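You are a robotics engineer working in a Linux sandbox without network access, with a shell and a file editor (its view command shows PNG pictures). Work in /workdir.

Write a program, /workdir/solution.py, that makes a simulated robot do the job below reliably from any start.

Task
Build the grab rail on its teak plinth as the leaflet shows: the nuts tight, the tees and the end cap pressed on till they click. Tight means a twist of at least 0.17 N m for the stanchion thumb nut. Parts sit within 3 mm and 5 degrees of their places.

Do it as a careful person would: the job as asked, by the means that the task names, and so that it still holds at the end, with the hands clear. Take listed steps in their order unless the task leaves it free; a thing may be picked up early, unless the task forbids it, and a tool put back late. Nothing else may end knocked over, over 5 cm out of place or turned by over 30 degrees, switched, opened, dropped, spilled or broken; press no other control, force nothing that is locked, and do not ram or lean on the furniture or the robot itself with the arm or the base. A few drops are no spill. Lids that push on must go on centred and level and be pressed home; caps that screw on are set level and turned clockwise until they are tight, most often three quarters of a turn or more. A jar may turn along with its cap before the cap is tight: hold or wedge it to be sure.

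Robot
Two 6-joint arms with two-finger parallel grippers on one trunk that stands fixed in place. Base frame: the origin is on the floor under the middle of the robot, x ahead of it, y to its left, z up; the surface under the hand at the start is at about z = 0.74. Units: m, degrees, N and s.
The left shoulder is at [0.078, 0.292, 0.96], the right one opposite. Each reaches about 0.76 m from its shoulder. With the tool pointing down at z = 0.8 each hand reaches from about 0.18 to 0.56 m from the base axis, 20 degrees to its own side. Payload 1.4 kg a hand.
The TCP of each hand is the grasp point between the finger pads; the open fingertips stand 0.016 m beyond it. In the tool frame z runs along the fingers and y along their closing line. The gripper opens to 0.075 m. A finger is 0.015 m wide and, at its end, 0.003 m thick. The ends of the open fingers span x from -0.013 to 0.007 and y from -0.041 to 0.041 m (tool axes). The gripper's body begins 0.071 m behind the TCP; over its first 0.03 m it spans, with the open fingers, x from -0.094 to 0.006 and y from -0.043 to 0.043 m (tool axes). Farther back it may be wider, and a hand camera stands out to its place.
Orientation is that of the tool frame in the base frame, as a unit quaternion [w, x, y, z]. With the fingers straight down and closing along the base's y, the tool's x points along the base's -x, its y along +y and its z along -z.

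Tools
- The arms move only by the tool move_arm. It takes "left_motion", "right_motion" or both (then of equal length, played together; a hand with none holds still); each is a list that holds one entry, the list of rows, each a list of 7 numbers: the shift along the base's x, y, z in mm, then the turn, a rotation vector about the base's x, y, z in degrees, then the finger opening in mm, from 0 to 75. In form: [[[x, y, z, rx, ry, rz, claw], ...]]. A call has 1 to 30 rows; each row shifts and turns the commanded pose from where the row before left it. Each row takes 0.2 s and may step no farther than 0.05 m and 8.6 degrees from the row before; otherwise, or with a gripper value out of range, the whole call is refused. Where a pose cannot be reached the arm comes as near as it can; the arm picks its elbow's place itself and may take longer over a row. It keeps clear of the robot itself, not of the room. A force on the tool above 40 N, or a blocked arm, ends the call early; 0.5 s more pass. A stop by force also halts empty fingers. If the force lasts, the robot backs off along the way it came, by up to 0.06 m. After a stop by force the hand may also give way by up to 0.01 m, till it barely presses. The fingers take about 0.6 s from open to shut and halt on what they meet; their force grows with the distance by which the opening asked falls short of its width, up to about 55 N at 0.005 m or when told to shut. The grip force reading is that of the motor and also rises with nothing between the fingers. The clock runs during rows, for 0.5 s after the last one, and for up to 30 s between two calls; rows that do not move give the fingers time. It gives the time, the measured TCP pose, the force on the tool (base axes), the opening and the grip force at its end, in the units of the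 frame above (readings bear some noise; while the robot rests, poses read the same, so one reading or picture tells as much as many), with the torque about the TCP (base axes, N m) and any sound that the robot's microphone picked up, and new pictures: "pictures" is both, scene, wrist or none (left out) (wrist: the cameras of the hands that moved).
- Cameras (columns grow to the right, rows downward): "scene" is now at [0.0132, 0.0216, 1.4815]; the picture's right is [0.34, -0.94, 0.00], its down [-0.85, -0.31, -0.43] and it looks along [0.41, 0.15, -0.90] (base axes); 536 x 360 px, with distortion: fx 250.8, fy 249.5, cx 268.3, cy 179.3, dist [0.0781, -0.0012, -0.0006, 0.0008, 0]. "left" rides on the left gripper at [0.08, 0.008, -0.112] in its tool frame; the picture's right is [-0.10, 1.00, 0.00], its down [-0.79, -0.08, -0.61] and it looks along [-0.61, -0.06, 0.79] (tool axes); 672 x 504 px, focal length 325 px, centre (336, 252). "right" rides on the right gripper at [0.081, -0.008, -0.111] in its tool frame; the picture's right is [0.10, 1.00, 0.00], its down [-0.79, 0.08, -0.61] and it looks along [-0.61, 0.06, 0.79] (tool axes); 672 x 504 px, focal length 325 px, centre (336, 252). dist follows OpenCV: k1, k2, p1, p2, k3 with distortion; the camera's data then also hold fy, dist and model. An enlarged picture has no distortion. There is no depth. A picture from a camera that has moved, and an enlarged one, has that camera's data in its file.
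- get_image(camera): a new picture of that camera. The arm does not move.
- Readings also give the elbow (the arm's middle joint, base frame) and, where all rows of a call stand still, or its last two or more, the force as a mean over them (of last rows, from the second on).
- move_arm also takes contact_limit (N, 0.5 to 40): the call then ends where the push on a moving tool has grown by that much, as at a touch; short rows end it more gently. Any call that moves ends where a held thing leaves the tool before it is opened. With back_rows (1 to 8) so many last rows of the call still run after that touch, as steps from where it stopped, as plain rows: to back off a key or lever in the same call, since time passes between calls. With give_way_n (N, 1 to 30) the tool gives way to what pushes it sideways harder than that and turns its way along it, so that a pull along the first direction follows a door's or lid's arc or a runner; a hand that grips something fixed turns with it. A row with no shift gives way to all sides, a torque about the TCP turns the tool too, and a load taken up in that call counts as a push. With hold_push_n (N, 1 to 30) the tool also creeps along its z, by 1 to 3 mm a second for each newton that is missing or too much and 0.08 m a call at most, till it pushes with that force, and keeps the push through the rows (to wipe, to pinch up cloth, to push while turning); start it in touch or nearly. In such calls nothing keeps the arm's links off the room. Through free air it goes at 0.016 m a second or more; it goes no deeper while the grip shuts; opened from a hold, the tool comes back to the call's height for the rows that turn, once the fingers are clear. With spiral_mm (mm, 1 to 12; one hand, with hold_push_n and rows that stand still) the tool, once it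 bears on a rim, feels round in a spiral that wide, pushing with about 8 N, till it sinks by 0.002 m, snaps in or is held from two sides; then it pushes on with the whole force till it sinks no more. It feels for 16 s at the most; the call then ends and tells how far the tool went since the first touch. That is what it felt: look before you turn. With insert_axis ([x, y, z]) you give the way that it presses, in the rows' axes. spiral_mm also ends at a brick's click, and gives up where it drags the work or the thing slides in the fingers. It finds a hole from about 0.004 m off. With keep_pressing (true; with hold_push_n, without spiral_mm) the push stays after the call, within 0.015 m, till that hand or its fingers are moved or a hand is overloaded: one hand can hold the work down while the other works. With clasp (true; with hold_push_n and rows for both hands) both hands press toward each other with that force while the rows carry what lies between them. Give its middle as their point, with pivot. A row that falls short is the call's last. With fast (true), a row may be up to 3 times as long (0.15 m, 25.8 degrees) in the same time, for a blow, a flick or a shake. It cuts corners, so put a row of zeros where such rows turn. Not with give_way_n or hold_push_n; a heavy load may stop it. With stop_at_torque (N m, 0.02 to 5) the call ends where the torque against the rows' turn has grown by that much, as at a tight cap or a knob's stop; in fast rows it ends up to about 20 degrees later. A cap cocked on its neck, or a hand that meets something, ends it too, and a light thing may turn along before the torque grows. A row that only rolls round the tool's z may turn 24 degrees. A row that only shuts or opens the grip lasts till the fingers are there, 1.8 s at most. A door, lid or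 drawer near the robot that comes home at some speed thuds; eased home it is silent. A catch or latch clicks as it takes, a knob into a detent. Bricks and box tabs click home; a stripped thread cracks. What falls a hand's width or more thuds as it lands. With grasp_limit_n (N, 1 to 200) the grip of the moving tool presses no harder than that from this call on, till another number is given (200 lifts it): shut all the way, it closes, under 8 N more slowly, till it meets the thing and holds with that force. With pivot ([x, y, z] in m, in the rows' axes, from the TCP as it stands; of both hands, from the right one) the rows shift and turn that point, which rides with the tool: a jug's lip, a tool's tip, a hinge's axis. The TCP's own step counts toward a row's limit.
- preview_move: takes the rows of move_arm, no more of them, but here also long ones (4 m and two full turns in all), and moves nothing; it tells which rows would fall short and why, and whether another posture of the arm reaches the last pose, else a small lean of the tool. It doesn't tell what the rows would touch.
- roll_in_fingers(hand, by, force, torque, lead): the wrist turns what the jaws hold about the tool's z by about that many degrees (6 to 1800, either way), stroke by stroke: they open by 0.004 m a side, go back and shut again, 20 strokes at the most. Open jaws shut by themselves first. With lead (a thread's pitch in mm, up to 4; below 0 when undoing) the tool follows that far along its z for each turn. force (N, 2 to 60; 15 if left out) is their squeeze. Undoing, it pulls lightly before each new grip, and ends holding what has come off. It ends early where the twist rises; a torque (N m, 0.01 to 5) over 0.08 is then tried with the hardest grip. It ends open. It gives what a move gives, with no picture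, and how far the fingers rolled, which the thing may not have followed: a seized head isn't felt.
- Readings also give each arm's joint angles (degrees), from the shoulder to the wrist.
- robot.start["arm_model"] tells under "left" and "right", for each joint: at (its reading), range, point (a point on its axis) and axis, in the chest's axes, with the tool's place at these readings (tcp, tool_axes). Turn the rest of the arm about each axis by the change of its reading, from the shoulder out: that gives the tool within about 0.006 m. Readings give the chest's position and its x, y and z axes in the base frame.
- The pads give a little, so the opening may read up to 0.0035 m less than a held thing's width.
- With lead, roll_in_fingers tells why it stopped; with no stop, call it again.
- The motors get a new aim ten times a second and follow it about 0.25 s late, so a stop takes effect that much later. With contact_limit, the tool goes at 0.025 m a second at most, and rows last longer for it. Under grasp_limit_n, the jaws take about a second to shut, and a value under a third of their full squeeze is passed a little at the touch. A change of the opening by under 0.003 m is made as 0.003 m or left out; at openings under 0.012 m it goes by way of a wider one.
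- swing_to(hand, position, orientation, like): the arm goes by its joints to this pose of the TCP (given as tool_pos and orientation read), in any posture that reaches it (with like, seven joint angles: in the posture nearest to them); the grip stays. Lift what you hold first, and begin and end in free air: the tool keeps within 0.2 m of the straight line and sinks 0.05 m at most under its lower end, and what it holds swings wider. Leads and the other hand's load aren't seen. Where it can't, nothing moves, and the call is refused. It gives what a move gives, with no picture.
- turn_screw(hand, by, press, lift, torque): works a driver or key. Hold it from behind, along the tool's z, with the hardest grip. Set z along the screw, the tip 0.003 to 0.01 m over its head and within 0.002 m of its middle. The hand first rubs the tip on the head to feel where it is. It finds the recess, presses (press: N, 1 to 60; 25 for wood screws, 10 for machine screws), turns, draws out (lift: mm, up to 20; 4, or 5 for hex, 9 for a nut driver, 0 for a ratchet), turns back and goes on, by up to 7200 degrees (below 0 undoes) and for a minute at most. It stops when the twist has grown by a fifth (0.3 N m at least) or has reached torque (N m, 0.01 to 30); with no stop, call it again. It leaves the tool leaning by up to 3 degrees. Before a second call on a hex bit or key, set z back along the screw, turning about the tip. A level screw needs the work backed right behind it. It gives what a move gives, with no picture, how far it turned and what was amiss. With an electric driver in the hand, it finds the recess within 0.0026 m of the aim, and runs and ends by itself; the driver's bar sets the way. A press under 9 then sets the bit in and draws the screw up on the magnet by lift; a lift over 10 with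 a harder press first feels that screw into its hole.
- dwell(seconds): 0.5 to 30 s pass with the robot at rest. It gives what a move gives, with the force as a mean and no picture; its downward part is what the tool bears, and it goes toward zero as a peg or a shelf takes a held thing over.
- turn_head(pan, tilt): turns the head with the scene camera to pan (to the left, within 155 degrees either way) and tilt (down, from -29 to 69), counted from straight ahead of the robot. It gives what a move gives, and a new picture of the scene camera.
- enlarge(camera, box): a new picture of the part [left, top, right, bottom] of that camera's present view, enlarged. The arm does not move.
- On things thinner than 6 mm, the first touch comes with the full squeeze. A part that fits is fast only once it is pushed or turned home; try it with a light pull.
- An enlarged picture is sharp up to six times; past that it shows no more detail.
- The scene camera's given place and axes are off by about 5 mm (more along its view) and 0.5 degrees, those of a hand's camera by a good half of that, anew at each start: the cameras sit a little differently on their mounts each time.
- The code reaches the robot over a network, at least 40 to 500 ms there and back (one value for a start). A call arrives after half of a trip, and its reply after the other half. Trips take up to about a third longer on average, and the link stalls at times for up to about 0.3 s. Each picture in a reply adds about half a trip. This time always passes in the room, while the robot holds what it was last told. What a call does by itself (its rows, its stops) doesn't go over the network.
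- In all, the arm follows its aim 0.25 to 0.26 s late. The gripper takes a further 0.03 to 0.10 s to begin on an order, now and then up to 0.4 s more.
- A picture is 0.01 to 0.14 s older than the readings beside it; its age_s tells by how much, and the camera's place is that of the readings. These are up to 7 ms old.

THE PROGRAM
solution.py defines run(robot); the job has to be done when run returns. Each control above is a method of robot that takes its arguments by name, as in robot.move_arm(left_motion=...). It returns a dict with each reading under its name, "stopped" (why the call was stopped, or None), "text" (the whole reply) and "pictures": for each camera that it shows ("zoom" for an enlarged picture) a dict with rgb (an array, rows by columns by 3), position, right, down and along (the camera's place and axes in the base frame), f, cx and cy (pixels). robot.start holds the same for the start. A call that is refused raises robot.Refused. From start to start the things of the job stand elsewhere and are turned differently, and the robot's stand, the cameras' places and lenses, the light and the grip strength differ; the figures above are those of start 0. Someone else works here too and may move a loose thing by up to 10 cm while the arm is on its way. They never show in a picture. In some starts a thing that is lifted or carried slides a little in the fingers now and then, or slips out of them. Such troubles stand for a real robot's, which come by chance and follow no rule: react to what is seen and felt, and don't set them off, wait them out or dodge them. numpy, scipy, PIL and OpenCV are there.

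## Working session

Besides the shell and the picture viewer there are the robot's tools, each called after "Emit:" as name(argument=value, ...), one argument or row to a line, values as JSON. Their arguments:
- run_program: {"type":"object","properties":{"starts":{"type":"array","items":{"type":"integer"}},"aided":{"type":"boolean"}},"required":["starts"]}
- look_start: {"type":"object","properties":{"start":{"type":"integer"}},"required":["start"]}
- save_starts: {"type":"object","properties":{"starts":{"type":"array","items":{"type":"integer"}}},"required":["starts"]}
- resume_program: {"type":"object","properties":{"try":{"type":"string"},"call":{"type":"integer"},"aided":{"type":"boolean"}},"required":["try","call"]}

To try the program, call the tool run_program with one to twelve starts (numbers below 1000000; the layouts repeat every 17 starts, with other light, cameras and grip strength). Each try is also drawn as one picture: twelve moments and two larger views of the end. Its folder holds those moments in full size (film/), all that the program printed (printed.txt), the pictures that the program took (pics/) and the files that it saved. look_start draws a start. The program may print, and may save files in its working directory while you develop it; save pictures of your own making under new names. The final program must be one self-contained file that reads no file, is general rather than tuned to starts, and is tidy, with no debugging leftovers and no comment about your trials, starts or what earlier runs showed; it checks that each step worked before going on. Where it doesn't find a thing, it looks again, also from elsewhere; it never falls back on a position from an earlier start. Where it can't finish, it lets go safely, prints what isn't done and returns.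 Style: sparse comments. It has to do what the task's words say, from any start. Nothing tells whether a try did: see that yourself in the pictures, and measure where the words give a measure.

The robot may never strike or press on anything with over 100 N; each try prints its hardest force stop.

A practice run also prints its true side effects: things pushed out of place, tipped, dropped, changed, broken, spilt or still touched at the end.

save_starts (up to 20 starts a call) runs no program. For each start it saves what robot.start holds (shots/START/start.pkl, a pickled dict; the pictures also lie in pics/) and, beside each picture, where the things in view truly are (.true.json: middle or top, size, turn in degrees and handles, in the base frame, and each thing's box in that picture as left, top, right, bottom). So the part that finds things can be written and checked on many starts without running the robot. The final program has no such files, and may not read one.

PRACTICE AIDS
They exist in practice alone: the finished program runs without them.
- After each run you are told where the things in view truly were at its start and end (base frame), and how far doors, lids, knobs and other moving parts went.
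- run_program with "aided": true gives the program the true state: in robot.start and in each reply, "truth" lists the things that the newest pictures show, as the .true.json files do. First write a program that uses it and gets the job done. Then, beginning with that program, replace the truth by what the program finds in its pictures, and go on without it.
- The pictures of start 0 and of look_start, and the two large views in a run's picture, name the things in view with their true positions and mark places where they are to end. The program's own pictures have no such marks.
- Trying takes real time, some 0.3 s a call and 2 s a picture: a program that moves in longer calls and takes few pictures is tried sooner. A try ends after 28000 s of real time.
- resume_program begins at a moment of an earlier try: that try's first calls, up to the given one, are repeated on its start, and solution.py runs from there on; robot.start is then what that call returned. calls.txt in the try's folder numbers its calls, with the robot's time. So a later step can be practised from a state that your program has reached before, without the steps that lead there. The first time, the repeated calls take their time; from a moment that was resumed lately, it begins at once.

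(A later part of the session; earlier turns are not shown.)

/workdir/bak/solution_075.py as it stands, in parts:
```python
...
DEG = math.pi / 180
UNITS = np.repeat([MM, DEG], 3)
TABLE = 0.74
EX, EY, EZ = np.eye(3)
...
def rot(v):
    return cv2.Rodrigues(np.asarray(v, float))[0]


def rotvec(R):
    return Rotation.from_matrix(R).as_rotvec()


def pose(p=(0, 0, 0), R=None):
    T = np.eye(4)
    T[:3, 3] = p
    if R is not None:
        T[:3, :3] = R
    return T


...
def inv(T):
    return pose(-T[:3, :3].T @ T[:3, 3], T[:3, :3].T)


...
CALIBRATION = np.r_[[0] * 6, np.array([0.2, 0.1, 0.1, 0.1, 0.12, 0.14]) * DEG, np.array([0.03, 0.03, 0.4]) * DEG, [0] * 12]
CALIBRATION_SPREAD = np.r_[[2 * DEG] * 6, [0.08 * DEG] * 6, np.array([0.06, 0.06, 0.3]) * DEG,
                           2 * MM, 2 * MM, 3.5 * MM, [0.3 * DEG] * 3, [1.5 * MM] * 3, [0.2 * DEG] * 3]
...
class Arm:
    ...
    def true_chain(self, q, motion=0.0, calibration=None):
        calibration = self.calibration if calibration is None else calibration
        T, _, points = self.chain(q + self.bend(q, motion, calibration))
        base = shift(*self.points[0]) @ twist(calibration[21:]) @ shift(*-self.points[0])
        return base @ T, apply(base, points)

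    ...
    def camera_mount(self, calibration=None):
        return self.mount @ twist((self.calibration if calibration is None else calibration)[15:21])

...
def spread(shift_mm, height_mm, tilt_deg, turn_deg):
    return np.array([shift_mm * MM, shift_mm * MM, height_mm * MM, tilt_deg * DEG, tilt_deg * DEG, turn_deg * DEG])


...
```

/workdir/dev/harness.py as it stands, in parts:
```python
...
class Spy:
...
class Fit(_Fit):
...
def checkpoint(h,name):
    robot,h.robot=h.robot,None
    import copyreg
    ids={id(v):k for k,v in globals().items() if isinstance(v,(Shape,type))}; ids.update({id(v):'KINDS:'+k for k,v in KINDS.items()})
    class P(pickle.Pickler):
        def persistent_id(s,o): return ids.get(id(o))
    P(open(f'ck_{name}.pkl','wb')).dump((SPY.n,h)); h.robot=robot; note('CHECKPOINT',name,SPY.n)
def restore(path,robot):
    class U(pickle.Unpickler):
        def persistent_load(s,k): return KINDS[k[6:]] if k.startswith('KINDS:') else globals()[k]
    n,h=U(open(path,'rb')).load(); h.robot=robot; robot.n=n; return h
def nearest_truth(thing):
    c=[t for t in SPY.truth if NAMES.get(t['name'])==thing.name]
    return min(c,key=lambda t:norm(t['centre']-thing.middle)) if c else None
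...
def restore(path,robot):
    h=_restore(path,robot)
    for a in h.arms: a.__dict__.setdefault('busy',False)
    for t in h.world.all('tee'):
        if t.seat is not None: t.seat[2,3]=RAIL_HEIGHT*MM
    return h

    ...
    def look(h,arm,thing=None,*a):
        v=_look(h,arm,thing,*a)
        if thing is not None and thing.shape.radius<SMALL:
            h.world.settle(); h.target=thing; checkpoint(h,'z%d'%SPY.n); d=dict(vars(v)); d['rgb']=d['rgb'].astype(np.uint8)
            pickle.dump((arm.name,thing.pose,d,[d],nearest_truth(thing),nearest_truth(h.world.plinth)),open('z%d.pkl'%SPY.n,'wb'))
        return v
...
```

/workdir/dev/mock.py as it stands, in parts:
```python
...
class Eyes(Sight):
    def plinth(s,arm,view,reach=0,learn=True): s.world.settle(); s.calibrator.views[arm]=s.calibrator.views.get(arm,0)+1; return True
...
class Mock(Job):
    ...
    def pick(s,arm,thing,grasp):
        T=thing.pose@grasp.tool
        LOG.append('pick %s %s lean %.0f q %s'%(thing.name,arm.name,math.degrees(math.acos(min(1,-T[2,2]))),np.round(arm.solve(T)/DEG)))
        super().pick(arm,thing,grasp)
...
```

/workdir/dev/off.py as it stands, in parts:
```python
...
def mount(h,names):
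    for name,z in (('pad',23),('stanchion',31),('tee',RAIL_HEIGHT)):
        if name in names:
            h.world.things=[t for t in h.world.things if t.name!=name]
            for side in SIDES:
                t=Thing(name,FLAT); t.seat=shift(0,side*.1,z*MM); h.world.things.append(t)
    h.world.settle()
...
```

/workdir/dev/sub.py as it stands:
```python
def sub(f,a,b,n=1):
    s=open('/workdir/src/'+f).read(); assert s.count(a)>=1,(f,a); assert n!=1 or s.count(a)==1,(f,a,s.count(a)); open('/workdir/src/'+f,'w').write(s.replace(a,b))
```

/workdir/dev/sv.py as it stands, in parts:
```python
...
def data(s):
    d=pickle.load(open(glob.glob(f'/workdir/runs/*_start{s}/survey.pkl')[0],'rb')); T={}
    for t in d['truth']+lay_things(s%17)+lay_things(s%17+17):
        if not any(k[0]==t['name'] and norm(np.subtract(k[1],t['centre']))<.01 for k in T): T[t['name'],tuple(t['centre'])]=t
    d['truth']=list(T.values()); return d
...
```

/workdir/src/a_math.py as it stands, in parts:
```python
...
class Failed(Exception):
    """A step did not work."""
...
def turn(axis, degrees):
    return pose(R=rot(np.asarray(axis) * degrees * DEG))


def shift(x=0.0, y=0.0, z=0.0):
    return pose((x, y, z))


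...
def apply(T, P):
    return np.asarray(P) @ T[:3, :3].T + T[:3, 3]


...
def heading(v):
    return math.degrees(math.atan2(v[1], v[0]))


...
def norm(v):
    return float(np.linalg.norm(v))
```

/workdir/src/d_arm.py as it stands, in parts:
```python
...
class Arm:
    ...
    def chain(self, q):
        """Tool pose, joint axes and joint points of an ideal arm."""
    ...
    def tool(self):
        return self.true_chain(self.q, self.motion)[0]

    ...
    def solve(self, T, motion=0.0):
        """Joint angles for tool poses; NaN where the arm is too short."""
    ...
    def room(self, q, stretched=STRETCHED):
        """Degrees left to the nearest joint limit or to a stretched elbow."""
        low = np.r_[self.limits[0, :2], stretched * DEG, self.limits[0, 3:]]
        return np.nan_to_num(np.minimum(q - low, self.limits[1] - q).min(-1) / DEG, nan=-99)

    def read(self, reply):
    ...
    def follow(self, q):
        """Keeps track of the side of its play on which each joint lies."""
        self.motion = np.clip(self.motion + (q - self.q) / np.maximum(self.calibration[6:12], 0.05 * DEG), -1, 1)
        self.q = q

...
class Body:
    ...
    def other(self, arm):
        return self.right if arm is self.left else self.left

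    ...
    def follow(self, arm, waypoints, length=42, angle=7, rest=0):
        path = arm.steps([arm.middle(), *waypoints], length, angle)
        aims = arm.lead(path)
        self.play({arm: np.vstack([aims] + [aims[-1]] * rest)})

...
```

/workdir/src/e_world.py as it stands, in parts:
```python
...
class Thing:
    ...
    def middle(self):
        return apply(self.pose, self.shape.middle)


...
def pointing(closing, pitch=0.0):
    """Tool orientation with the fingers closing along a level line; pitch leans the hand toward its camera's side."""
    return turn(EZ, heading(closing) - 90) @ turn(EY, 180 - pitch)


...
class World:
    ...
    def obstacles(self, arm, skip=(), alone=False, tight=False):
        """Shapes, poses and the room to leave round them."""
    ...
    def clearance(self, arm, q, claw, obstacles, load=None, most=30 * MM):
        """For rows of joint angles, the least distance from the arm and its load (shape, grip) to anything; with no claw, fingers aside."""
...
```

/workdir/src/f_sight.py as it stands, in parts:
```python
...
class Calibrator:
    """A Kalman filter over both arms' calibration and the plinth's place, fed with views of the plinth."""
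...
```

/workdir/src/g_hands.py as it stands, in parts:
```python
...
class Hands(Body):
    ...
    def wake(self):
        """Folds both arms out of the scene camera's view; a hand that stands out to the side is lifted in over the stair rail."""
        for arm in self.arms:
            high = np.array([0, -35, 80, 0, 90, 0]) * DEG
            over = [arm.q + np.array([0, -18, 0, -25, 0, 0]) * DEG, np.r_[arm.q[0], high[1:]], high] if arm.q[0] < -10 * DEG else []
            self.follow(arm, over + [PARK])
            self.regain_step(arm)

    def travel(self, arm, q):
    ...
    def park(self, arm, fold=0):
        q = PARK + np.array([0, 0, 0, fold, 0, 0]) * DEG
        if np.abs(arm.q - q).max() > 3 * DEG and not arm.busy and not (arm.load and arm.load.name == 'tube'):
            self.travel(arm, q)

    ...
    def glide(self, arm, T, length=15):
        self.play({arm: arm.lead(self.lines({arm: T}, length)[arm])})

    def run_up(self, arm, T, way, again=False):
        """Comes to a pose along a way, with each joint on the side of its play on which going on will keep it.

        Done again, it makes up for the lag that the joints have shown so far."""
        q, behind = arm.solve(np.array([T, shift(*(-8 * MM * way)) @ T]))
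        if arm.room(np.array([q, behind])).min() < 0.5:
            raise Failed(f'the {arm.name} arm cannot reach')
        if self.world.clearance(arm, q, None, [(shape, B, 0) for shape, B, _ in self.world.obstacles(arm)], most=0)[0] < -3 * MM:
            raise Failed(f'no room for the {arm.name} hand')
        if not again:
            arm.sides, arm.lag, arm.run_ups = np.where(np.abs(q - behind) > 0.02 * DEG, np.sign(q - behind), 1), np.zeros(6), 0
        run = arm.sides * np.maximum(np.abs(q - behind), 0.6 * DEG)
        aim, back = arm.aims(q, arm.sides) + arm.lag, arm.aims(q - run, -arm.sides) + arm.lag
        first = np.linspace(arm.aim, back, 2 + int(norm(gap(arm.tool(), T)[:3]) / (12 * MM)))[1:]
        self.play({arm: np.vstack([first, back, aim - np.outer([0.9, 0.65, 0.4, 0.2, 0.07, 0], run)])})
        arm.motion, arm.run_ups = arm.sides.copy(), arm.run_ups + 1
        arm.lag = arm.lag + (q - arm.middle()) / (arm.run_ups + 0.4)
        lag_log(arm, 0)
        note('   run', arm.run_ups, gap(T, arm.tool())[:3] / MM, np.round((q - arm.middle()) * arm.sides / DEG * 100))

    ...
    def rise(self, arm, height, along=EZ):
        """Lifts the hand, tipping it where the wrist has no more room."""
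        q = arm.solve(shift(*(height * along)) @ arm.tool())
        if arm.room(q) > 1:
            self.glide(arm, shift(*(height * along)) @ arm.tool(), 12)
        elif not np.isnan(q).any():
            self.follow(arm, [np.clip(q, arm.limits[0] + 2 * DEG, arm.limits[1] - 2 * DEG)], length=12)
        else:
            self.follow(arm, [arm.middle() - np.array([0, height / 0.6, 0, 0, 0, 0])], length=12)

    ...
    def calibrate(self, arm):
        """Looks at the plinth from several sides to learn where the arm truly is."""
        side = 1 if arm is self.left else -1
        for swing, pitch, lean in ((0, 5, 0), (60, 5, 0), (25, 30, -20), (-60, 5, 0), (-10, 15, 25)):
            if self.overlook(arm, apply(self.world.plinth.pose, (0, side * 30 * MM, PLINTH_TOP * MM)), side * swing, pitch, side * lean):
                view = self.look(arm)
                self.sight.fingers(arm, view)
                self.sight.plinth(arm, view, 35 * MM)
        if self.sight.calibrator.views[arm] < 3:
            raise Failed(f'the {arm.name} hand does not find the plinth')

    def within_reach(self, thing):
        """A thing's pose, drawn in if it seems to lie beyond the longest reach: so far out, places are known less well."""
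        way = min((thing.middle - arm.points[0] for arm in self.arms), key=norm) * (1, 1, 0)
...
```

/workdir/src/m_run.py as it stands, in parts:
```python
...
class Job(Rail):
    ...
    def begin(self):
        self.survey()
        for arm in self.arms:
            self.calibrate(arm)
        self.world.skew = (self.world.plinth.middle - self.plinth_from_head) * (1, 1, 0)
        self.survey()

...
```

Emit:
run_program(
  starts=[316,315],
  aided=true,
)

```text
start 316: the program ran to its end; ended at 130 s after 71 calls; force stops 0; side effects: none; picture: runs/081_start316/film.png
truly, at the start (base frame, m): teak plinth middle [0.394, 0.134, 0.763], turned -91.0 degrees; stanchion pad middle [0.392, 0.329, 0.744], turned -88.0 degrees; rail stanchion middle [0.369, 0.39, 0.773], turned -92.0 degrees; stanchion pad middle [0.425, -0.058, 0.744], turned -103.0 degrees; rail stanchion middle [0.376, -0.137, 0.773], turned -95.0 degrees; leather grip middle [0.599, 0.144, 0.769], turned -178.0 degrees; grab rail tube middle [0.541, 0.15, 0.764], turned -178.0 degrees; tee fitting middle [0.645, 0.377, 0.755], turned -53.0 degrees; tee fitting middle [0.526, -0.175, 0.755], turned 11.0 degrees; stanchion thumb nut middle [0.399, 0.448, 0.747], turned -4.0 degrees; stanchion thumb nut middle [0.502, 0.381, 0.747], turned -79.0 degrees; stanchion thumb nut middle [0.424, -0.196, 0.747], turned -18.0 degrees; stanchion thumb nut middle [0.586, -0.173, 0.747], turned -60.0 degrees; rail end cap middle [0.597, -0.099, 0.753], turned 55.0 degrees; teal vinyl pleat middle [0.34, -0.318, 0.756], turned 0.0 degrees; blue vinyl bolster middle [0.425, -0.318, 0.759], turned 0.0 degrees
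truly, at the end (base frame, m): teak plinth middle [0.394, 0.134, 0.763], turned -91.0 degrees; stanchion pad middle [0.392, 0.329, 0.744], turned -88.0 degrees; rail stanchion middle [0.369, 0.39, 0.773], turned -92.0 degrees; stanchion pad middle [0.425, -0.058, 0.744], turned -103.0 degrees; rail stanchion middle [0.376, -0.137, 0.773], turned -95.0 degrees; leather grip middle [0.599, 0.144, 0.769], turned -178.0 degrees; grab rail tube middle [0.541, 0.15, 0.764], turned -178.0 degrees; tee fitting middle [0.645, 0.377, 0.755], turned -53.0 degrees; tee fitting middle [0.526, -0.175, 0.755], turned 11.0 degrees; stanchion thumb nut middle [0.399, 0.448, 0.747], turned -4.0 degrees; stanchion thumb nut middle [0.502, 0.381, 0.747], turned -79.0 degrees; stanchion thumb nut middle [0.424, -0.196, 0.747], turned -18.0 degrees; stanchion thumb nut middle [0.586, -0.173, 0.747], turned -60.0 degrees; rail end cap middle [0.597, -0.099, 0.753], turned 55.0 degrees; teal vinyl pleat middle [0.34, -0.318, 0.756], turned 0.0 degrees; blue vinyl bolster middle [0.425, -0.318, 0.759], turned 0.0 degrees
0 80 117 91 75 ['79.0', '81.8', '84.4', '85.9'] [  7.1   0.1  79.9  85.9 116.9  91.1] [-0.5  0.2 -0.5] [-0.4 -1.6 -0.2] ['f: [20.0, -20.0]']
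0 80 117 91 30 ['78.7', '81.8', '84.3', '86.0'] [  7.1   0.   80.2  86.  117.   91.1] [-1.   1.  -2.2] [-0.1 -1.6 -0.4] ['f: [10.0, -20.0]']
28 78 117 91 75 ['77.9', '81.0', '83.6', '83.7'] [  6.9  27.2  78.7  83.7 116.9  90.9] [-3.3  1.3 -1.8] [-0.2 -3.4 -0.3] ['f: [20.0, -20.0]']
28 78 117 91 30 ['78.9', '81.7', '83.6', '83.7'] [  6.9  28.5  77.8  83.7 117.   90.9] [-0.9  0.1 -2.4] [-0.3 -4.3 -0.1] ['f: [20.0, -20.0]']
28 78 90 0 30 ['78.8', '81.8', '83.5', '83.6'] [ 6.9 27.9 78.6 83.6 89.9 -0.1] [ 3.  -0.6 -0.6] [-0.7 -3.1 -0.3] [' [120.0, -120.0]']
10 110 90 0 30 ['79.1', '82.2', '84.8', '85.4'] [  6.8  10.1 109.7  85.4  90.   -0. ] [ 2.1 -0.4 -0.6] [-0.1 -2.3  0. ] ['f: [30.0, -30.0]']
-15 70 90 0 30 ['78.0', '81.0', '84.2', '86.9'] [  6.7 -15.5  70.8  86.9  89.7  -0.4] [-0.1 -0.2 -0.9] [-0.4 -0.1  0.2] [' [130.0, -130.0]']
-15 70 117 91 30 ['78.4', '81.2', '84.1', '87.0'] [  7.1 -15.   70.4  87.  116.9  91.1] [-1.5  0.1 -2.9] [ 0.  -0.2 -0.4] ['f: [10.0, -20.0]']
-15 70 117 -91 30 ['78.8', '81.5', '84.0', '86.7'] [  7.1 -15.   70.2  86.7 117.1 -90.9] [ 2.  -0.9  2.5] [ 0.3 -0.7 -0.3] ['f: [20.0, -10.0]']
-15 70 135 91 30 ['78.3', '81.3', '84.5', '87.0'] [  7.3 -14.8  69.8  87.  134.9  91.2] [0.4 1.7 0.6] [-0.6 -0.3 -0.3] ['of: [0.0, -20.0]']
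-15 70 135 -91 30 ['78.7', '81.2', '83.7', '87.0'] [  6.9 -15.1  70.4  87.  135.1 -90.9] [ 0.2  1.6 -2.6] [-0.4 -0.2  0. ] ['f: [20.0, -10.0]']
-15 70 110 50 30 ['78.6', '81.3', '84.3', '86.9'] [  7.2 -15.   70.   86.9 110.2  50.2] [-0.1  0.2  1.5] [-0.2 -0.1  0.3] ['f: [10.0, -70.0]']
-15 70 110 110 30 ['78.8', '81.9', '84.5', '87.1'] [  7.3 -14.8  69.9  87.1 110.2 110.4] [ 0.1  0.5 -1.8] [-0.1 -0.8 -0.2] ['z of: [0.0, 0.0]']

start 315: the program ran to its end; ended at 141 s after 70 calls; force stops 0; side effects: none; picture: runs/081_start315/film.png
truly, at the start (base frame, m): teak plinth middle [0.258, 0.074, 0.763], turned -91.0 degrees; stanchion pad middle [0.235, 0.267, 0.744], turned -79.0 degrees; rail stanchion middle [0.206, 0.357, 0.773], turned -106.0 degrees; stanchion pad middle [0.282, -0.112, 0.744], turned -84.0 degrees; rail stanchion middle [0.216, -0.185, 0.773], turned -99.0 degrees; leather grip middle [0.441, 0.075, 0.769], turned -180.0 degrees; grab rail tube middle [0.383, 0.083, 0.764], turned -180.0 degrees; tee fitting middle [0.356, 0.292, 0.755], turned 107.0 degrees; tee fitting middle [0.329, -0.198, 0.755], turned 80.0 degrees; stanchion thumb nut middle [0.439, 0.263, 0.747], turned 10.0 degrees; stanchion thumb nut middle [0.538, 0.361, 0.747], turned 97.0 degrees; stanchion thumb nut middle [0.434, -0.187, 0.747], turned 34.0 degrees; stanchion thumb nut middle [0.552, -0.173, 0.747], turned -100.0 degrees; rail end cap middle [0.445, -0.08, 0.753], turned -33.0 degrees; tube rest middle [0.412, 0.075, 0.755], turned -90.0 degrees; blue vinyl bolster middle [0.275, -0.368, 0.759], turned 0.0 degrees
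truly, at the end (base frame, m): teak plinth middle [0.258, 0.074, 0.763], turned -91.0 degrees; stanchion pad middle [0.235, 0.267, 0.744], turned -79.0 degrees; rail stanchion middle [0.206, 0.357, 0.773], turned -106.0 degrees; stanchion pad middle [0.282, -0.112, 0.744], turned -84.0 degrees; rail stanchion middle [0.216, -0.185, 0.773], turned -99.0 degrees; leather grip middle [0.441, 0.075, 0.769], turned -180.0 degrees; grab rail tube middle [0.383, 0.083, 0.764], turned -180.0 degrees; tee fitting middle [0.356, 0.292, 0.755], turned 107.0 degrees; tee fitting middle [0.329, -0.198, 0.755], turned 80.0 degrees; stanchion thumb nut middle [0.439, 0.263, 0.747], turned 10.0 degrees; stanchion thumb nut middle [0.538, 0.361, 0.747], turned 97.0 degrees; stanchion thumb nut middle [0.434, -0.187, 0.747], turned 34.0 degrees; stanchion thumb nut middle [0.552, -0.173, 0.747], turned -100.0 degrees; rail end cap middle [0.445, -0.08, 0.753], turned -33.0 degrees; blue vinyl bolster middle [0.275, -0.368, 0.759], turned 0.0 degrees; white vinyl pleat middle [0.36, -0.368, 0.756], turned 0.0 degrees
0 80 117 91 75 ['79.0', '81.8', '84.6', '87.1'] [  7.1   0.1  80.2  87.1 117.1  91.2] [ 0.  -0.4 -0.2] [ 0.2 -0.6  0.2] ['f: [20.0, -20.0]']
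0 80 117 91 30 ['78.5', '81.0', '84.2', '86.4'] [  6.6  -0.2  80.2  86.4 116.9  90.6] [1.3 0.  2.3] [0.  0.1 0.1] ['f: [30.0, -20.0]']
28 78 117 91 75 ['78.8', '81.8', '85.0', '87.3'] [  6.9  27.7  77.9  87.3 117.2  90.8] [-3.8  1.  -0.3] [ 0.5 -0.6  0.1] ['f: [10.0, -20.0]']
28 78 117 91 30 ['78.1', '82.1', '84.6', '87.2'] [  7.   28.2  78.1  87.2 116.9  91.3] [ 0.6  0.6 -0.7] [-0.1 -0.5  0. ] ['f: [10.0, -20.0]']
28 78 90 0 30 ['78.7', '81.9', '84.4', '86.9'] [ 7.  28.  78.  86.9 90.   0. ] [ 0.8 -0.7  0.7] [-0.4 -0.7 -0.2] [' [120.0, -120.0]']
10 110 90 0 30 ['78.8', '81.5', '84.4', '86.8'] [  7.1  10.3 109.8  86.8  90.1   0. ] [ 2.9 -0.3 -0.5] [-0.1 -0.2  0. ] ['f: [40.0, -40.0]']
-15 70 90 0 30 ['78.5', '81.2', '84.7', '87.0'] [  6.7 -15.   69.9  87.   89.8  -0.3] [-1.4  2.5 -4.3] [-0.3 -1.1 -0.4] [' [130.0, -130.0]']
-15 70 117 91 30 ['78.0', '81.7', '84.3', '86.9'] [  7.  -15.2  70.3  86.9 117.   90.8] [-1.2 -0.6 -3.6] [ 0.2 -0.5  0.5] ['f: [10.0, -20.0]']
-15 70 117 -91 30 ['78.6', '81.6', '84.5', '87.0'] [  7.1 -14.6  69.7  87.  117.2 -91. ] [ 1.  -0.8 -0.8] [-0.2 -0.4  0.2] ['f: [20.0, -10.0]']
-15 70 135 91 30 ['78.8', '81.2', '85.4', '87.0'] [  7.4 -14.9  70.   87.  135.4  91.4] [ 0.6 -0.7  2.5] [ 0.4 -0.8  0.2] ['of: [0.0, -20.0]']
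-15 70 135 -91 30 ['77.7', '81.1', '84.6', '86.2'] [  6.5 -15.2  70.1  86.2 134.6 -91.7] [ 0.7 -0.1  1.8] [ 0.  -0.4 -0.2] ['f: [20.0, -20.0]']
-15 70 110 50 30 ['78.8', '81.5', '84.4', '87.1'] [  7.2 -14.9  70.   87.1 110.1  49.9] [ 1.  -0.1  1.8] [ 0.1  0.  -0.1] ['f: [10.0, -60.0]']
-15 70 110 110 30 ['78.4', '81.1', '84.5', '87.1'] [  7.1 -15.   70.   87.1 109.9 109.9] [1.7 0.7 0.4] [-0.1 -0.2 -0.9] [' of: [10.0, 0.0]']
```

```bash
cd /workdir; cat > dev/p_cal.py <<'E'
import glob,traceback
for _f in sorted(glob.glob('/workdir/src/*.py'))+['/workdir/dev/harness.py']: exec(compile(open(_f).read(),_f,'exec'))
def run(robot):
    global SPY
    SPY=robot=Spy(robot); h=Job(robot); data=[]
    up=Calibrator.update
    def update(s,arm,fit,fingers=False):
        data.append((arm.name,fingers,arm.q.copy(),arm.motion.copy(),fit.seen.copy(),fit.covariance.copy(),fit.share,fit.count))
        return up(s,arm,fit,fingers)
    Calibrator.update=update
    h.wake(); h.begin(); rng=np.random.default_rng(1); w=h.world
    for arm in h.arms:
        h.park(h.other(arm)); arm.claw=75; cands=[]
        while len(cands)<400:
            target=apply(w.plinth.pose,(0,rng.uniform(-.05,.05),.023)); bearing=heading(target-arm.points[0])
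            R=turn(EZ,bearing+rng.uniform(-110,110))@turn(EX,rng.uniform(-30,30))@pointing(EY,rng.uniform(-35,60))
            sight=arm.mount[:3,:3]@np.array([0,-.38,1])/math.hypot(.38,1)
            T=shift(*(target-R[:3,:3]@(arm.mount[:3,3]+rng.uniform(.2,.33)*sight)))@R; q=arm.solve(T)
            if T[2,3]>TABLE+.11 and arm.room(q,EASY)>8 and w.clearance(arm,q,75,w.obstacles(arm))[0]>.025: cands.append(q)
        C=np.array(cands); Z=C/C.std(0)*(0.5,1.5,1.5,1,.7,.7); pick=[0]
        while len(pick)<30: pick.append(int(np.argmax(np.min(np.linalg.norm(Z[:,None]-Z[pick],axis=2),1))))
        while pick:
            k=min(pick,key=lambda k:np.abs(C[k]-arm.q).max()); pick.remove(k)
            try: h.travel(arm,C[k]); h.sight.plinth(arm,h.look(arm),35*MM)
            except Failed as e: print(e)
    for arm in h.arms: h.park(arm)
    P=nearest_truth(w.plinth)
    pickle.dump((data,P),open('cal.pkl','wb')); checkpoint(h,'cal')
E
cp dev/p_cal.py solution.py
```

```text
(no output)
```

Emit:
run_program(
  starts=[316,315,324,311],
  aided=true,
)

```text
start 316: the program ran to its end; ended at 233 s after 163 calls; force stops 0; side effects: none; picture: runs/082_start316/film.png
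truly, at the start (base frame, m): teak plinth middle [0.394, 0.134, 0.763], turned -91.0 degrees; stanchion pad middle [0.392, 0.329, 0.744], turned -88.0 degrees; rail stanchion middle [0.369, 0.39, 0.773], turned -92.0 degrees; stanchion pad middle [0.425, -0.058, 0.744], turned -103.0 degrees; rail stanchion middle [0.376, -0.137, 0.773], turned -95.0 degrees; leather grip middle [0.599, 0.144, 0.769], turned -178.0 degrees; grab rail tube middle [0.541, 0.15, 0.764], turned -178.0 degrees; tee fitting middle [0.645, 0.377, 0.755], turned -53.0 degrees; tee fitting middle [0.526, -0.175, 0.755], turned 11.0 degrees; stanchion thumb nut middle [0.399, 0.448, 0.747], turned -4.0 degrees; stanchion thumb nut middle [0.502, 0.381, 0.747], turned -79.0 degrees; stanchion thumb nut middle [0.424, -0.196, 0.747], turned -18.0 degrees; stanchion thumb nut middle [0.586, -0.173, 0.747], turned -60.0 degrees; rail end cap middle [0.597, -0.099, 0.753], turned 55.0 degrees; teal vinyl pleat middle [0.34, -0.318, 0.756], turned 0.0 degrees; blue vinyl bolster middle [0.425, -0.318, 0.759], turned 0.0 degrees
truly, at the end (base frame, m): teak plinth middle [0.394, 0.134, 0.763], turned -91.0 degrees; stanchion pad middle [0.392, 0.329, 0.744], turned -88.0 degrees; rail stanchion middle [0.369, 0.39, 0.773], turned -92.0 degrees; stanchion pad middle [0.425, -0.058, 0.744], turned -103.0 degrees; rail stanchion middle [0.376, -0.137, 0.773], turned -95.0 degrees; leather grip middle [0.599, 0.144, 0.769], turned -178.0 degrees; grab rail tube middle [0.541, 0.15, 0.764], turned -178.0 degrees; tee fitting middle [0.645, 0.377, 0.755], turned -53.0 degrees; tee fitting middle [0.526, -0.175, 0.755], turned 11.0 degrees; stanchion thumb nut middle [0.399, 0.448, 0.747], turned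 -4.0 degrees; stanchion thumb nut middle [0.502, 0.381, 0.747], turned -79.0 degrees; stanchion thumb nut middle [0.424, -0.196, 0.747], turned -18.0 degrees; stanchion thumb nut middle [0.586, -0.173, 0.747], turned -60.0 degrees; rail end cap middle [0.597, -0.099, 0.753], turned 55.0 degrees; teal vinyl pleat middle [0.34, -0.318, 0.756], turned 0.0 degrees; blue vinyl bolster middle [0.425, -0.318, 0.759], turned 0.0 degrees

start 315: the program ran to its end; ended at 278 s after 162 calls; force stops 0; side effects: none; picture: runs/082_start315/film.png
truly, at the start (base frame, m): teak plinth middle [0.258, 0.074, 0.763], turned -91.0 degrees; stanchion pad middle [0.235, 0.267, 0.744], turned -79.0 degrees; rail stanchion middle [0.206, 0.357, 0.773], turned -106.0 degrees; stanchion pad middle [0.282, -0.112, 0.744], turned -84.0 degrees; rail stanchion middle [0.216, -0.185, 0.773], turned -99.0 degrees; leather grip middle [0.441, 0.075, 0.769], turned -180.0 degrees; grab rail tube middle [0.383, 0.083, 0.764], turned -180.0 degrees; tee fitting middle [0.356, 0.292, 0.755], turned 107.0 degrees; tee fitting middle [0.329, -0.198, 0.755], turned 80.0 degrees; stanchion thumb nut middle [0.439, 0.263, 0.747], turned 10.0 degrees; stanchion thumb nut middle [0.538, 0.361, 0.747], turned 97.0 degrees; stanchion thumb nut middle [0.434, -0.187, 0.747], turned 34.0 degrees; stanchion thumb nut middle [0.552, -0.173, 0.747], turned -100.0 degrees; rail end cap middle [0.445, -0.08, 0.753], turned -33.0 degrees; tube rest middle [0.412, 0.075, 0.755], turned -90.0 degrees; blue vinyl bolster middle [0.275, -0.368, 0.759], turned 0.0 degrees
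truly, at the end (base frame, m): teak plinth middle [0.258, 0.074, 0.763], turned -91.0 degrees; stanchion pad middle [0.235, 0.267, 0.744], turned -79.0 degrees; rail stanchion middle [0.206, 0.357, 0.773], turned -106.0 degrees; stanchion pad middle [0.282, -0.112, 0.744], turned -84.0 degrees; rail stanchion middle [0.216, -0.185, 0.773], turned -99.0 degrees; leather grip middle [0.441, 0.075, 0.769], turned -180.0 degrees; grab rail tube middle [0.383, 0.083, 0.764], turned -180.0 degrees; tee fitting middle [0.356, 0.292, 0.755], turned 107.0 degrees; tee fitting middle [0.329, -0.198, 0.755], turned 80.0 degrees; stanchion thumb nut middle [0.439, 0.263, 0.747], turned 10.0 degrees; stanchion thumb nut middle [0.538, 0.361, 0.747], turned 97.0 degrees; stanchion thumb nut middle [0.434, -0.187, 0.747], turned 34.0 degrees; stanchion thumb nut middle [0.552, -0.173, 0.747], turned -100.0 degrees; rail end cap middle [0.445, -0.08, 0.753], turned -33.0 degrees; blue vinyl bolster middle [0.275, -0.368, 0.759], turned 0.0 degrees; white vinyl pleat middle [0.36, -0.368, 0.756], turned 0.0 degrees

start 324: the program ran to its end; ended at 280 s after 162 calls; force stops 0; side effects: none; picture: runs/082_start324/film.png
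truly, at the start (base frame, m): teak plinth middle [0.355, 0.025, 0.763], turned -90.0 degrees; stanchion pad middle [0.345, 0.222, 0.744], turned -91.0 degrees; rail stanchion middle [0.341, 0.292, 0.773], turned -84.0 degrees; stanchion pad middle [0.324, -0.204, 0.744], turned -103.0 degrees; rail stanchion middle [0.338, -0.282, 0.773], turned -93.0 degrees; leather grip middle [0.532, 0.015, 0.769], turned 176.0 degrees; grab rail tube middle [0.475, 0.027, 0.764], turned 176.0 degrees; tee fitting middle [0.57, 0.338, 0.755], turned 41.0 degrees; tee fitting middle [0.445, -0.162, 0.755], turned -105.0 degrees; stanchion thumb nut middle [0.445, 0.344, 0.747], turned -58.0 degrees; stanchion thumb nut middle [0.653, 0.214, 0.747], turned -174.0 degrees; stanchion thumb nut middle [0.565, -0.311, 0.747], turned 158.0 degrees; stanchion thumb nut middle [0.548, -0.124, 0.747], turned -65.0 degrees; rail end cap middle [0.442, -0.264, 0.753], turned 65.0 degrees; tube rest middle [0.504, 0.017, 0.755], turned -94.0 degrees; teal vinyl pleat middle [0.29, -0.418, 0.756], turned 0.0 degrees
truly, at the end (base frame, m): teak plinth middle [0.355, 0.025, 0.763], turned -90.0 degrees; stanchion pad middle [0.345, 0.222, 0.744], turned -91.0 degrees; rail stanchion middle [0.341, 0.292, 0.773], turned -84.0 degrees; stanchion pad middle [0.324, -0.204, 0.744], turned -103.0 degrees; rail stanchion middle [0.338, -0.282, 0.773], turned -93.0 degrees; leather grip middle [0.532, 0.015, 0.769], turned 176.0 degrees; grab rail tube middle [0.475, 0.027, 0.764], turned 176.0 degrees; tee fitting middle [0.57, 0.338, 0.755], turned 41.0 degrees; tee fitting middle [0.445, -0.162, 0.755], turned -105.0 degrees; stanchion thumb nut middle [0.445, 0.344, 0.747], turned -58.0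 degrees; stanchion thumb nut middle [0.653, 0.214, 0.747], turned -174.0 degrees; stanchion thumb nut middle [0.565, -0.311, 0.747], turned 158.0 degrees; stanchion thumb nut middle [0.548, -0.124, 0.747], turned -65.0 degrees; rail end cap middle [0.442, -0.264, 0.753], turned 65.0 degrees; blue vinyl bolster middle [0.375, -0.418, 0.759], turned 0.0 degrees; teal vinyl pleat middle [0.29, -0.418, 0.756], turned 0.0 degrees

start 311: the program ran to its end; ended at 236 s after 162 calls; force stops 0; side effects: none; picture: runs/082_start311/film.png
truly, at the start (base frame, m): teak plinth middle [0.416, 0.147, 0.763], turned -92.0 degrees; stanchion pad middle [0.372, 0.343, 0.744], turned -85.0 degrees; rail stanchion middle [0.418, 0.409, 0.773], turned -92.0 degrees; stanchion pad middle [0.394, -0.058, 0.744], turned -96.0 degrees; rail stanchion middle [0.362, -0.162, 0.773], turned -108.0 degrees; leather grip middle [0.595, 0.199, 0.769], turned -177.0 degrees; grab rail tube middle [0.536, 0.205, 0.764], turned -177.0 degrees; tee fitting middle [0.535, 0.419, 0.755], turned 106.0 degrees; tee fitting middle [0.504, -0.145, 0.755], turned 104.0 degrees; stanchion thumb nut middle [0.653, 0.401, 0.747], turned 117.0 degrees; stanchion thumb nut middle [0.6, 0.457, 0.747], turned -71.0 degrees; stanchion thumb nut middle [0.584, -0.238, 0.747], turned 161.0 degrees; stanchion thumb nut middle [0.609, -0.067, 0.747], turned 150.0 degrees; rail end cap middle [0.621, -0.001, 0.753], turned -137.0 degrees; teal vinyl pleat middle [0.34, -0.318, 0.756], turned 0.0 degrees; blue vinyl bolster middle [0.425, -0.318, 0.759], turned 0.0 degrees
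truly, at the end (base frame, m): teak plinth middle [0.416, 0.147, 0.763], turned -92.0 degrees; stanchion pad middle [0.372, 0.343, 0.744], turned -85.0 degrees; rail stanchion middle [0.418, 0.409, 0.773], turned -92.0 degrees; stanchion pad middle [0.394, -0.058, 0.744], turned -96.0 degrees; rail stanchion middle [0.362, -0.162, 0.773], turned -108.0 degrees; leather grip middle [0.595, 0.199, 0.769], turned -177.0 degrees; grab rail tube middle [0.536, 0.205, 0.764], turned -177.0 degrees; tee fitting middle [0.535, 0.419, 0.755], turned 106.0 degrees; tee fitting middle [0.504, -0.145, 0.755], turned 104.0 degrees; stanchion thumb nut middle [0.653, 0.401, 0.747], turned 117.0 degrees; stanchion thumb nut middle [0.6, 0.457, 0.747], turned -71.0 degrees; stanchion thumb nut middle [0.584, -0.238, 0.747], turned 161.0 degrees; stanchion thumb nut middle [0.609, -0.067, 0.747], turned 150.0 degrees; rail end cap middle [0.621, -0.001, 0.753], turned -137.0 degrees; teal vinyl pleat middle [0.34, -0.318, 0.756], turned 0.0 degrees; blue vinyl bolster middle [0.425, -0.318, 0.759], turned 0.0 degrees
```

```bash
cd /workdir; cp bak/solution_075.py solution.py; cat > dev/calfit.py <<'E'
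import glob,sys,os
os.chdir('/tmp')
for _f in sorted(glob.glob('/workdir/src/*.py'))+['/workdir/dev/harness.py']: exec(compile(open(_f).read(),_f,'exec'))
from scipy.optimize import least_squares
np.set_printoptions(precision=2,suppress=True,linewidth=200)
class R: pass
def load(r):
    h=restore(r+'/ck_cal.pkl',R()); data,P=pickle.load(open(r+'/cal.pkl','rb'))
    return h,data,P
def fit(h,data,P,name,feats,verbose=False):
    arm=getattr(h,name); D=[d for d in data if d[0]==name]
    Q=np.array([d[2] for d in D]); M=np.array([d[3] for d in D]); F=np.array([d[1] for d in D])
    W=[np.linalg.cholesky(np.linalg.inv(d[5]+np.diag(spread(.4,.4,.12,.08)**2))).T for d in D]
    X=np.array([f(Q) for _,f,_ in feats]).T if feats else np.zeros((len(Q),0)); X=X-X.mean(0)
    x0=np.r_[arm.calibration,h.sight.calibrator.place,np.zeros(len(feats))]
    sp=np.r_[CALIBRATION_SPREAD,1,1,1,[s for _,_,s in feats]]; mean=np.r_[CALIBRATION,x0[27:]]
    def errs(x):
        q=Q.copy()
        for k,(j,_,_) in enumerate(feats): q[:,j]+=x[30+k]*X[:,k]
        cam=arm.true_chain(q,M,x[:27])[0]@arm.camera_mount(x[:27]); pl=pose((*x[27:29],TABLE),rot(EZ*x[29]))
        out=[]
        for d,c in zip(D,cam):
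            E=inv(d[4])@(inv(arm.camera_mount(x[:27])) if d[1] else inv(c)@pl); out.append(np.r_[E[:3,3],rotvec(E[:3,:3])])
        return np.array(out)
    def res(x): return np.r_[np.concatenate([w@e for w,e in zip(W,errs(x))]),(x-mean)/sp]
    s=least_squares(res,x0,x_scale=sp,loss='soft_l1',f_scale=2.5)
    e=errs(s.x)[~F]
    return 2*s.cost,np.sqrt((e**2).mean(0))/UNITS,s.x,Q[~F],e
if __name__=='__main__':
  for r in sorted(glob.glob('/workdir/runs/082_start*')):
    h,data,P=load(r)
    for name in ('left','right'):
        c,rms,x,Q,e=fit(h,data,P,name,[])
        print(r[-3:],name,len(Q),'base %.0f'%c,rms,'off',x[:6]/DEG,'sag',x[12:15]/DEG,'J2',Q[:,1].min()/DEG//1,Q[:,1].max()/DEG//1)
        feats=[(j,(lambda Q,k=k:Q[:,k]),.1) for j in (1,2,3) for k in (1,2,3)]
        c,rms,x,Q,e=fit(h,data,P,name,feats)
        print('     lin %.0f'%c,rms,'off',x[:6]/DEG,'sag',x[12:15]/DEG,x[30:]*100)
E
timeout 550 python3 dev/calfit.py
```

```text
311 left 35 base 270 [0.57 0.7  0.56 0.22 0.22 0.19] off [-0.01 -0.81  0.91 -4.57 -0.99 -1.36] sag [0.07 0.01 0.37] J2 -25.0 54.0
     lin 256 [0.53 0.7  0.55 0.22 0.21 0.19] off [-0.01 -0.72  0.63 -4.26 -0.99 -1.37] sag [0.03 0.04 0.44] [-1.17 -0.95  0.09  2.51  1.52  0.52 -1.59 -0.96 -0.64]
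311 right 35 base 320 [0.86 0.81 0.69 0.19 0.16 0.15] off [ 0.04 -0.31  0.43 -2.13 -1.66  1.56] sag [ 0.04 -0.03  0.12] J2 4.0 61.0
     lin 304 [0.86 0.77 0.67 0.19 0.16 0.16] off [ 0.03 -0.58 -0.13 -1.84 -1.64  1.52] sag [0.06 0.02 0.18] [-0.78 -0.21  0.47  0.13  0.01 -0.81  1.51  0.91  0.73]
315 left 35 base 263 [0.79 0.59 0.47 0.15 0.23 0.16] off [ 0.08 -0.09 -0.2   1.83  0.88 -1.74] sag [0.03 0.05 0.61] J2 -31.0 46.0
     lin 253 [0.77 0.57 0.45 0.15 0.21 0.16] off [ 0.08  0.1   0.23  1.54  0.89 -1.78] sag [-0.01  0.02  0.86] [ 1.11  1.45  1.02 -1.17 -2.62 -1.81  1.2   2.19  2.  ]
315 right 35 base 295 [0.97 0.57 0.4  0.13 0.24 0.15] off [ 0.03 -0.27 -0.   -3.1  -0.34 -0.44] sag [0.05 0.   0.57] J2 -12.0 57.0
     lin 286 [0.91 0.58 0.39 0.12 0.24 0.15] off [ 0.02 -0.44 -0.02 -3.22 -0.39 -0.39] sag [0.07 0.01 1.03] [-1.27 -0.64  0.02  1.33  0.68 -0.14  0.72  1.38  1.68]
316 left 35 base 303 [0.62 0.88 0.54 0.18 0.18 0.15] off [ 0.08  0.08 -0.04  5.15 -0.24 -0.22] sag [0.03 0.07 0.35] J2 -21.0 51.0
     lin 294 [0.61 0.87 0.43 0.17 0.18 0.15] off [ 0.06  0.3   0.18  5.26 -0.22 -0.26] sag [-0.   0.   0.5] [ 0.12 -0.09  0.36 -1.   -1.32 -0.93  1.36  1.44  0.93]
316 right 35 base 385 [0.93 1.29 0.48 0.16 0.25 0.15] off [ 0.19  0.58  0.18 -2.9   0.5  -0.65] sag [ 0.02 -0.01  0.18] J2 4.0 58.0
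     lin 368 [0.95 1.2  0.46 0.15 0.24 0.16] off [ 0.21  0.01 -0.31 -2.54  0.49 -0.7 ] sag [0.05 0.07 0.02] [ 0.33  0.83  0.62 -0.72 -0.81 -0.6   1.41  0.87 -0.04]
324 left 35 base 287 [0.69 0.87 0.51 0.2  0.16 0.15] off [ 0.01 -0.39  0.44  1.54 -0.32  0.87] sag [0.04 0.03 0.49] J2 -22.0 58.0
     lin 282 [0.69 0.84 0.52 0.2  0.17 0.15] off [ 0.01 -0.38  0.55  1.5  -0.32  0.91] sag [ 0.04 -0.    0.5 ] [-0.7  -1.07 -0.56  0.42  0.74  0.21 -0.42 -0.34  0.19]
324 right 35 base 258 [0.7  0.64 0.51 0.16 0.25 0.15] off [ 0.   -0.89  0.39  1.98  3.79  2.55] sag [0.06 0.04 0.48] J2 -17.0 57.0
     lin 252 [0.69 0.63 0.44 0.16 0.25 0.14] off [ 0.   -0.82  0.34  1.92  3.81  2.55] sag [0.05 0.05 0.5 ] [-0.62 -0.9  -0.55  0.44  0.33  0.03  0.07  0.38  0.51]
```

```bash
cd /workdir; python3 - <<'E'
exec(open('/workdir/dev/sub.py').read())
sub('g_hands.py','''        """Lifts the hand, tipping it where the wrist has no more room."""
        q = arm.solve(shift(*(height * along)) @ arm.tool())
        if arm.room(q) > 1:
            self.glide(arm, shift(*(height * along)) @ arm.tool(), 12)
        elif not np.isnan(q).any():
            self.follow(arm, [np.clip(q, arm.limits[0] + 2 * DEG, arm.limits[1] - 2 * DEG)], length=12)
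        else:
''','''        """Lifts the hand, tipping it about its fingers where the wrist has no more room."""
        T, axes = shift(*(height * along)) @ arm.tool(), arm.chain(arm.q)[1][[3, 5]]
        q = arm.solve(np.array([pose(T[:3, 3], rot(axis * tip * DEG) @ T[:3, :3]) for tip in sorted(range(-18, 19, 3), key=abs) for axis in axes]))
        if arm.room(q[0]) > 1:
            self.glide(arm, T, 12)
        elif arm.room(q).max() > 1:
            self.follow(arm, q[arm.room(q) > 1][:1], length=12)
        else:
''')
sub('g_hands.py','''        arm.lag = arm.lag + (q - arm.middle()) / (arm.run_ups + 0.4)
''','''        arm.lag = arm.lag + (q - arm.middle()) / (min(arm.run_ups, 2) + 0.4)
''')
sub('g_hands.py','''            raise Failed(f'the {arm.name} hand does not find the plinth')
''','''            raise Failed(f'the {arm.name} hand does not find the plinth')
        # A wrist that is bent farther than it reads meets its stop early.
        arm.limits[1, 3] = min(arm.limits[1, 3], 87 * DEG - 1.1 * arm.calibration[3])
''')
E
cat dev/mk.sh; cat dev/mock.py | head -80
```

```text
#!/bin/bash
cd /workdir; export OMP_NUM_THREADS=1; (python3 dev/mock.py "$@" 0 1 2 3 4 5 6 7 8 > /tmp/m1.txt 2>&1 & python3 dev/mock.py "$@" 9 10 11 12 13 14 15 16 > /tmp/m2.txt 2>&1; wait); cat /tmp/m1.txt /tmp/m2.txt | grep -v 'is built' | sed -E 's/RELAY //g; s/\. +/ /g; s/\.\]/]/g; s/ corner.*//' | paste -sd' ' | sed 's/LAYOUT/\n/g' | cut -c1-${W:-260}
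# offline planning test of the whole job: python3 dev/mock.py [-v] [-r seed] layouts...
exec(open('/workdir/dev/off.py').read())
import traceback
VERB='-v' in sys.argv
DEAD_BAND=DEAD_BAND*1e-3; KINDS['tube'].weight=0
LOG=[]
def note(*a):
    if a[0] in('retake','window'): LOG.append(a[0]+' '+' '.join(str(np.round(x,1)) if isinstance(x,np.ndarray) else str(x) for x in a[1:]))
def note_trouble(h,step,e):
    tb=traceback.extract_tb(e.__traceback__)
    print('   TROUBLE',step.__name__,type(e).__name__,e,'@','>'.join(f.name for f in tb[1:]),tb[-1].lineno,flush=True); globals()['TB']=e.__traceback__
def checkpoint(h,k): pass
def nut_truth(n): pass
class Eyes(Sight):
    def plinth(s,arm,view,reach=0,learn=True): s.world.settle(); s.calibrator.views[arm]=s.calibrator.views.get(arm,0)+1; return True
    def loose(s,*a,**k): return True
    def fingers(s,*a): pass
    def seated(s,view,thing,*a): return thing.seat
    def held(s,*a): s.world.settle(); return True
    def watched(s,*a): s.world.settle(); return True
    def in_tees(s,*a): return True
    def grip_offset(s,v): s.n=getattr(s,'n',0)+1; return -2.5 if s.n==1 else 0
def stair_gap(w,arm,q):
    if arm.name!='left': return 99
    tool,points=arm.true_chain(q); S=inv(shift(*w.corner,TABLE))
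    skin=np.vstack([apply(T,sh.skin[::4]) for sh,T in hand_parts(arm,40)])
    P=(skin@tool[:,:3,:3].transpose(0,2,1)+tool[:,None,:3,3]).reshape(-1,3); L=link_points(points).reshape(-1,3)
    return min(min(so.distance(apply(S,P)).min(),so.distance(apply(S,L)).min()-.048) for so in STAIR.solids)/MM
class Mock(Job):
    rows_n=0; low=(99,)
    def play(s,aims,**o):
        for arm,rows in aims.items():
            if arm.room(rows[:,:6]).min()<-1: print('   LIMIT',arm.name,traceback.extract_stack()[-3].name,traceback.extract_stack()[-2].name)
            if s.world.things and s.rows_n>150:
                c=stair_gap(s.world,arm,rows[:,:6])
                s.stair=min(getattr(s,'stair',(99,)),(round(c),'>'.join(f.name for f in traceback.extract_stack()[-6:-1])))
                s.lean=max(getattr(s,'lean',0),round(np.abs(rows[:,4]/DEG-90).max()))
            arm.q=rows[-1,:6].copy(); arm.aim=arm.q.copy(); arm.in_step=True
            if rows.shape[1]>6: arm.claw=rows[-1,6]
            if arm.claw>0: arm.width=arm.claw
            if arm.q[2]<EASY*DEG:
                tag='RELAY LOW '+'>'.join(f.name for f in traceback.extract_stack()[5:-1] if f.name not in('follow','attempt'))[:50]+' '+(arm.load.name if arm.load else '')+' %.0f'%(arm.q[2]/DEG)
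                if not LOG or LOG[-1].split()[2].split('>')[:2]!=tag.split()[2].split('>')[:2]: LOG.append(tag)
        s.rows_n+=max(map(len,aims.values()))+3
    def regain_step(s,arm): arm.in_step=True
    def look(s,*a): return type('V',(),dict(pose=FLAT))()
    def set_claw(s,arm,opening,squeeze=200):
        arm.claw=opening; f=sys._getframe(1).f_locals
        arm.width=opening or (f['best'].width if 'best' in f else f['grasp'].width if 'grasp' in f else 6)
    def survey(s):
        for a in s.arms: s.park(a)
        s.plinth_from_head=s.world.plinth.middle
    def inspect(s): s.park(s.right)
    def press(s,*a):
        for arm,(T,F) in a[0].items(): assert not np.isnan(s.strain(arm,T,F)).any()
        s.heard="snap"
    def pick(s,arm,thing,grasp):
        T=thing.pose@grasp.tool
        LOG.append('pick %s %s lean %.0f q %s'%(thing.name,arm.name,math.degrees(math.acos(min(1,-T[2,2]))),np.round(arm.solve(T)/DEG)))
        super().pick(arm,thing,grasp)
    def put_down(s,arm,place):
        LOG.append('RELAY %s %s'%(arm.load.name,np.round(place[:3,3]/MM))); super().put_down(arm,place)
    def screw(s,nut):
        arm,pitch,first,last=s.stroke_window(nut); note('window',arm.name,pitch,first-last)
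        s.park(s.other(arm)); arm.claw=36
        s.travel(arm,arm.solve(shift(z=25*MM)@s.nut_tool(nut,first,pitch))); s.run_up(arm,shift(z=14*MM)@s.nut_tool(nut,first,pitch),-EZ)
        nut.seat=shift(*nut.seat[:2,3],PLATE_TOP*MM); s.advance(arm,s.nut_tool(nut,last,pitch)); s.withdraw(arm); s.rows_n+=600*90/(first-last)
    def shove(s,y): return super().shove(max(y,TUBE_HOME))
    def leave_tube(s): LOG.append('RELAY let go at %.0f'%s.tube_place()); super().leave_tube()
    def start_tube(s): super().start_tube(); LOG.append('RELAY tube y %.0f x %.1f q6 %.0f room %.0f'%(inv(s.left.load.grip)[1,3]/MM,s.left.load.grip[0,1],s.left.q[5]/DEG,s.left.room(s.left.q)))
    def drag(s,goals):
        w=s.world; super().drag(goals)
        push=apply(goals[0],PLINTH.points)[:,0].max()-apply(w.one('rest').pose,REST.points)[:,0].min()
        for n in('rest','tube','grip'): w.one(n).pose[0,3]+=max(0,push)
    def attempt(s,step,*what,tries=6): return super().attempt(step,*what,tries=1)
    def give_up(s): s.failed=True
def mock(k,seed=0):
    h=offline(k); h.__class__=Mock; h.sight.__class__=Eyes; w=h.world; R=np.random.default_rng(seed*100+k)
    things,w.corner,cl=pickle.load(open(f'/workdir/worlds/{k}.pkl','rb')); w.things=[Thing(*t) for t in things]; w.clutter=[Shape([Solid(c)]) for c in cl]
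    for a in h.arms:
```

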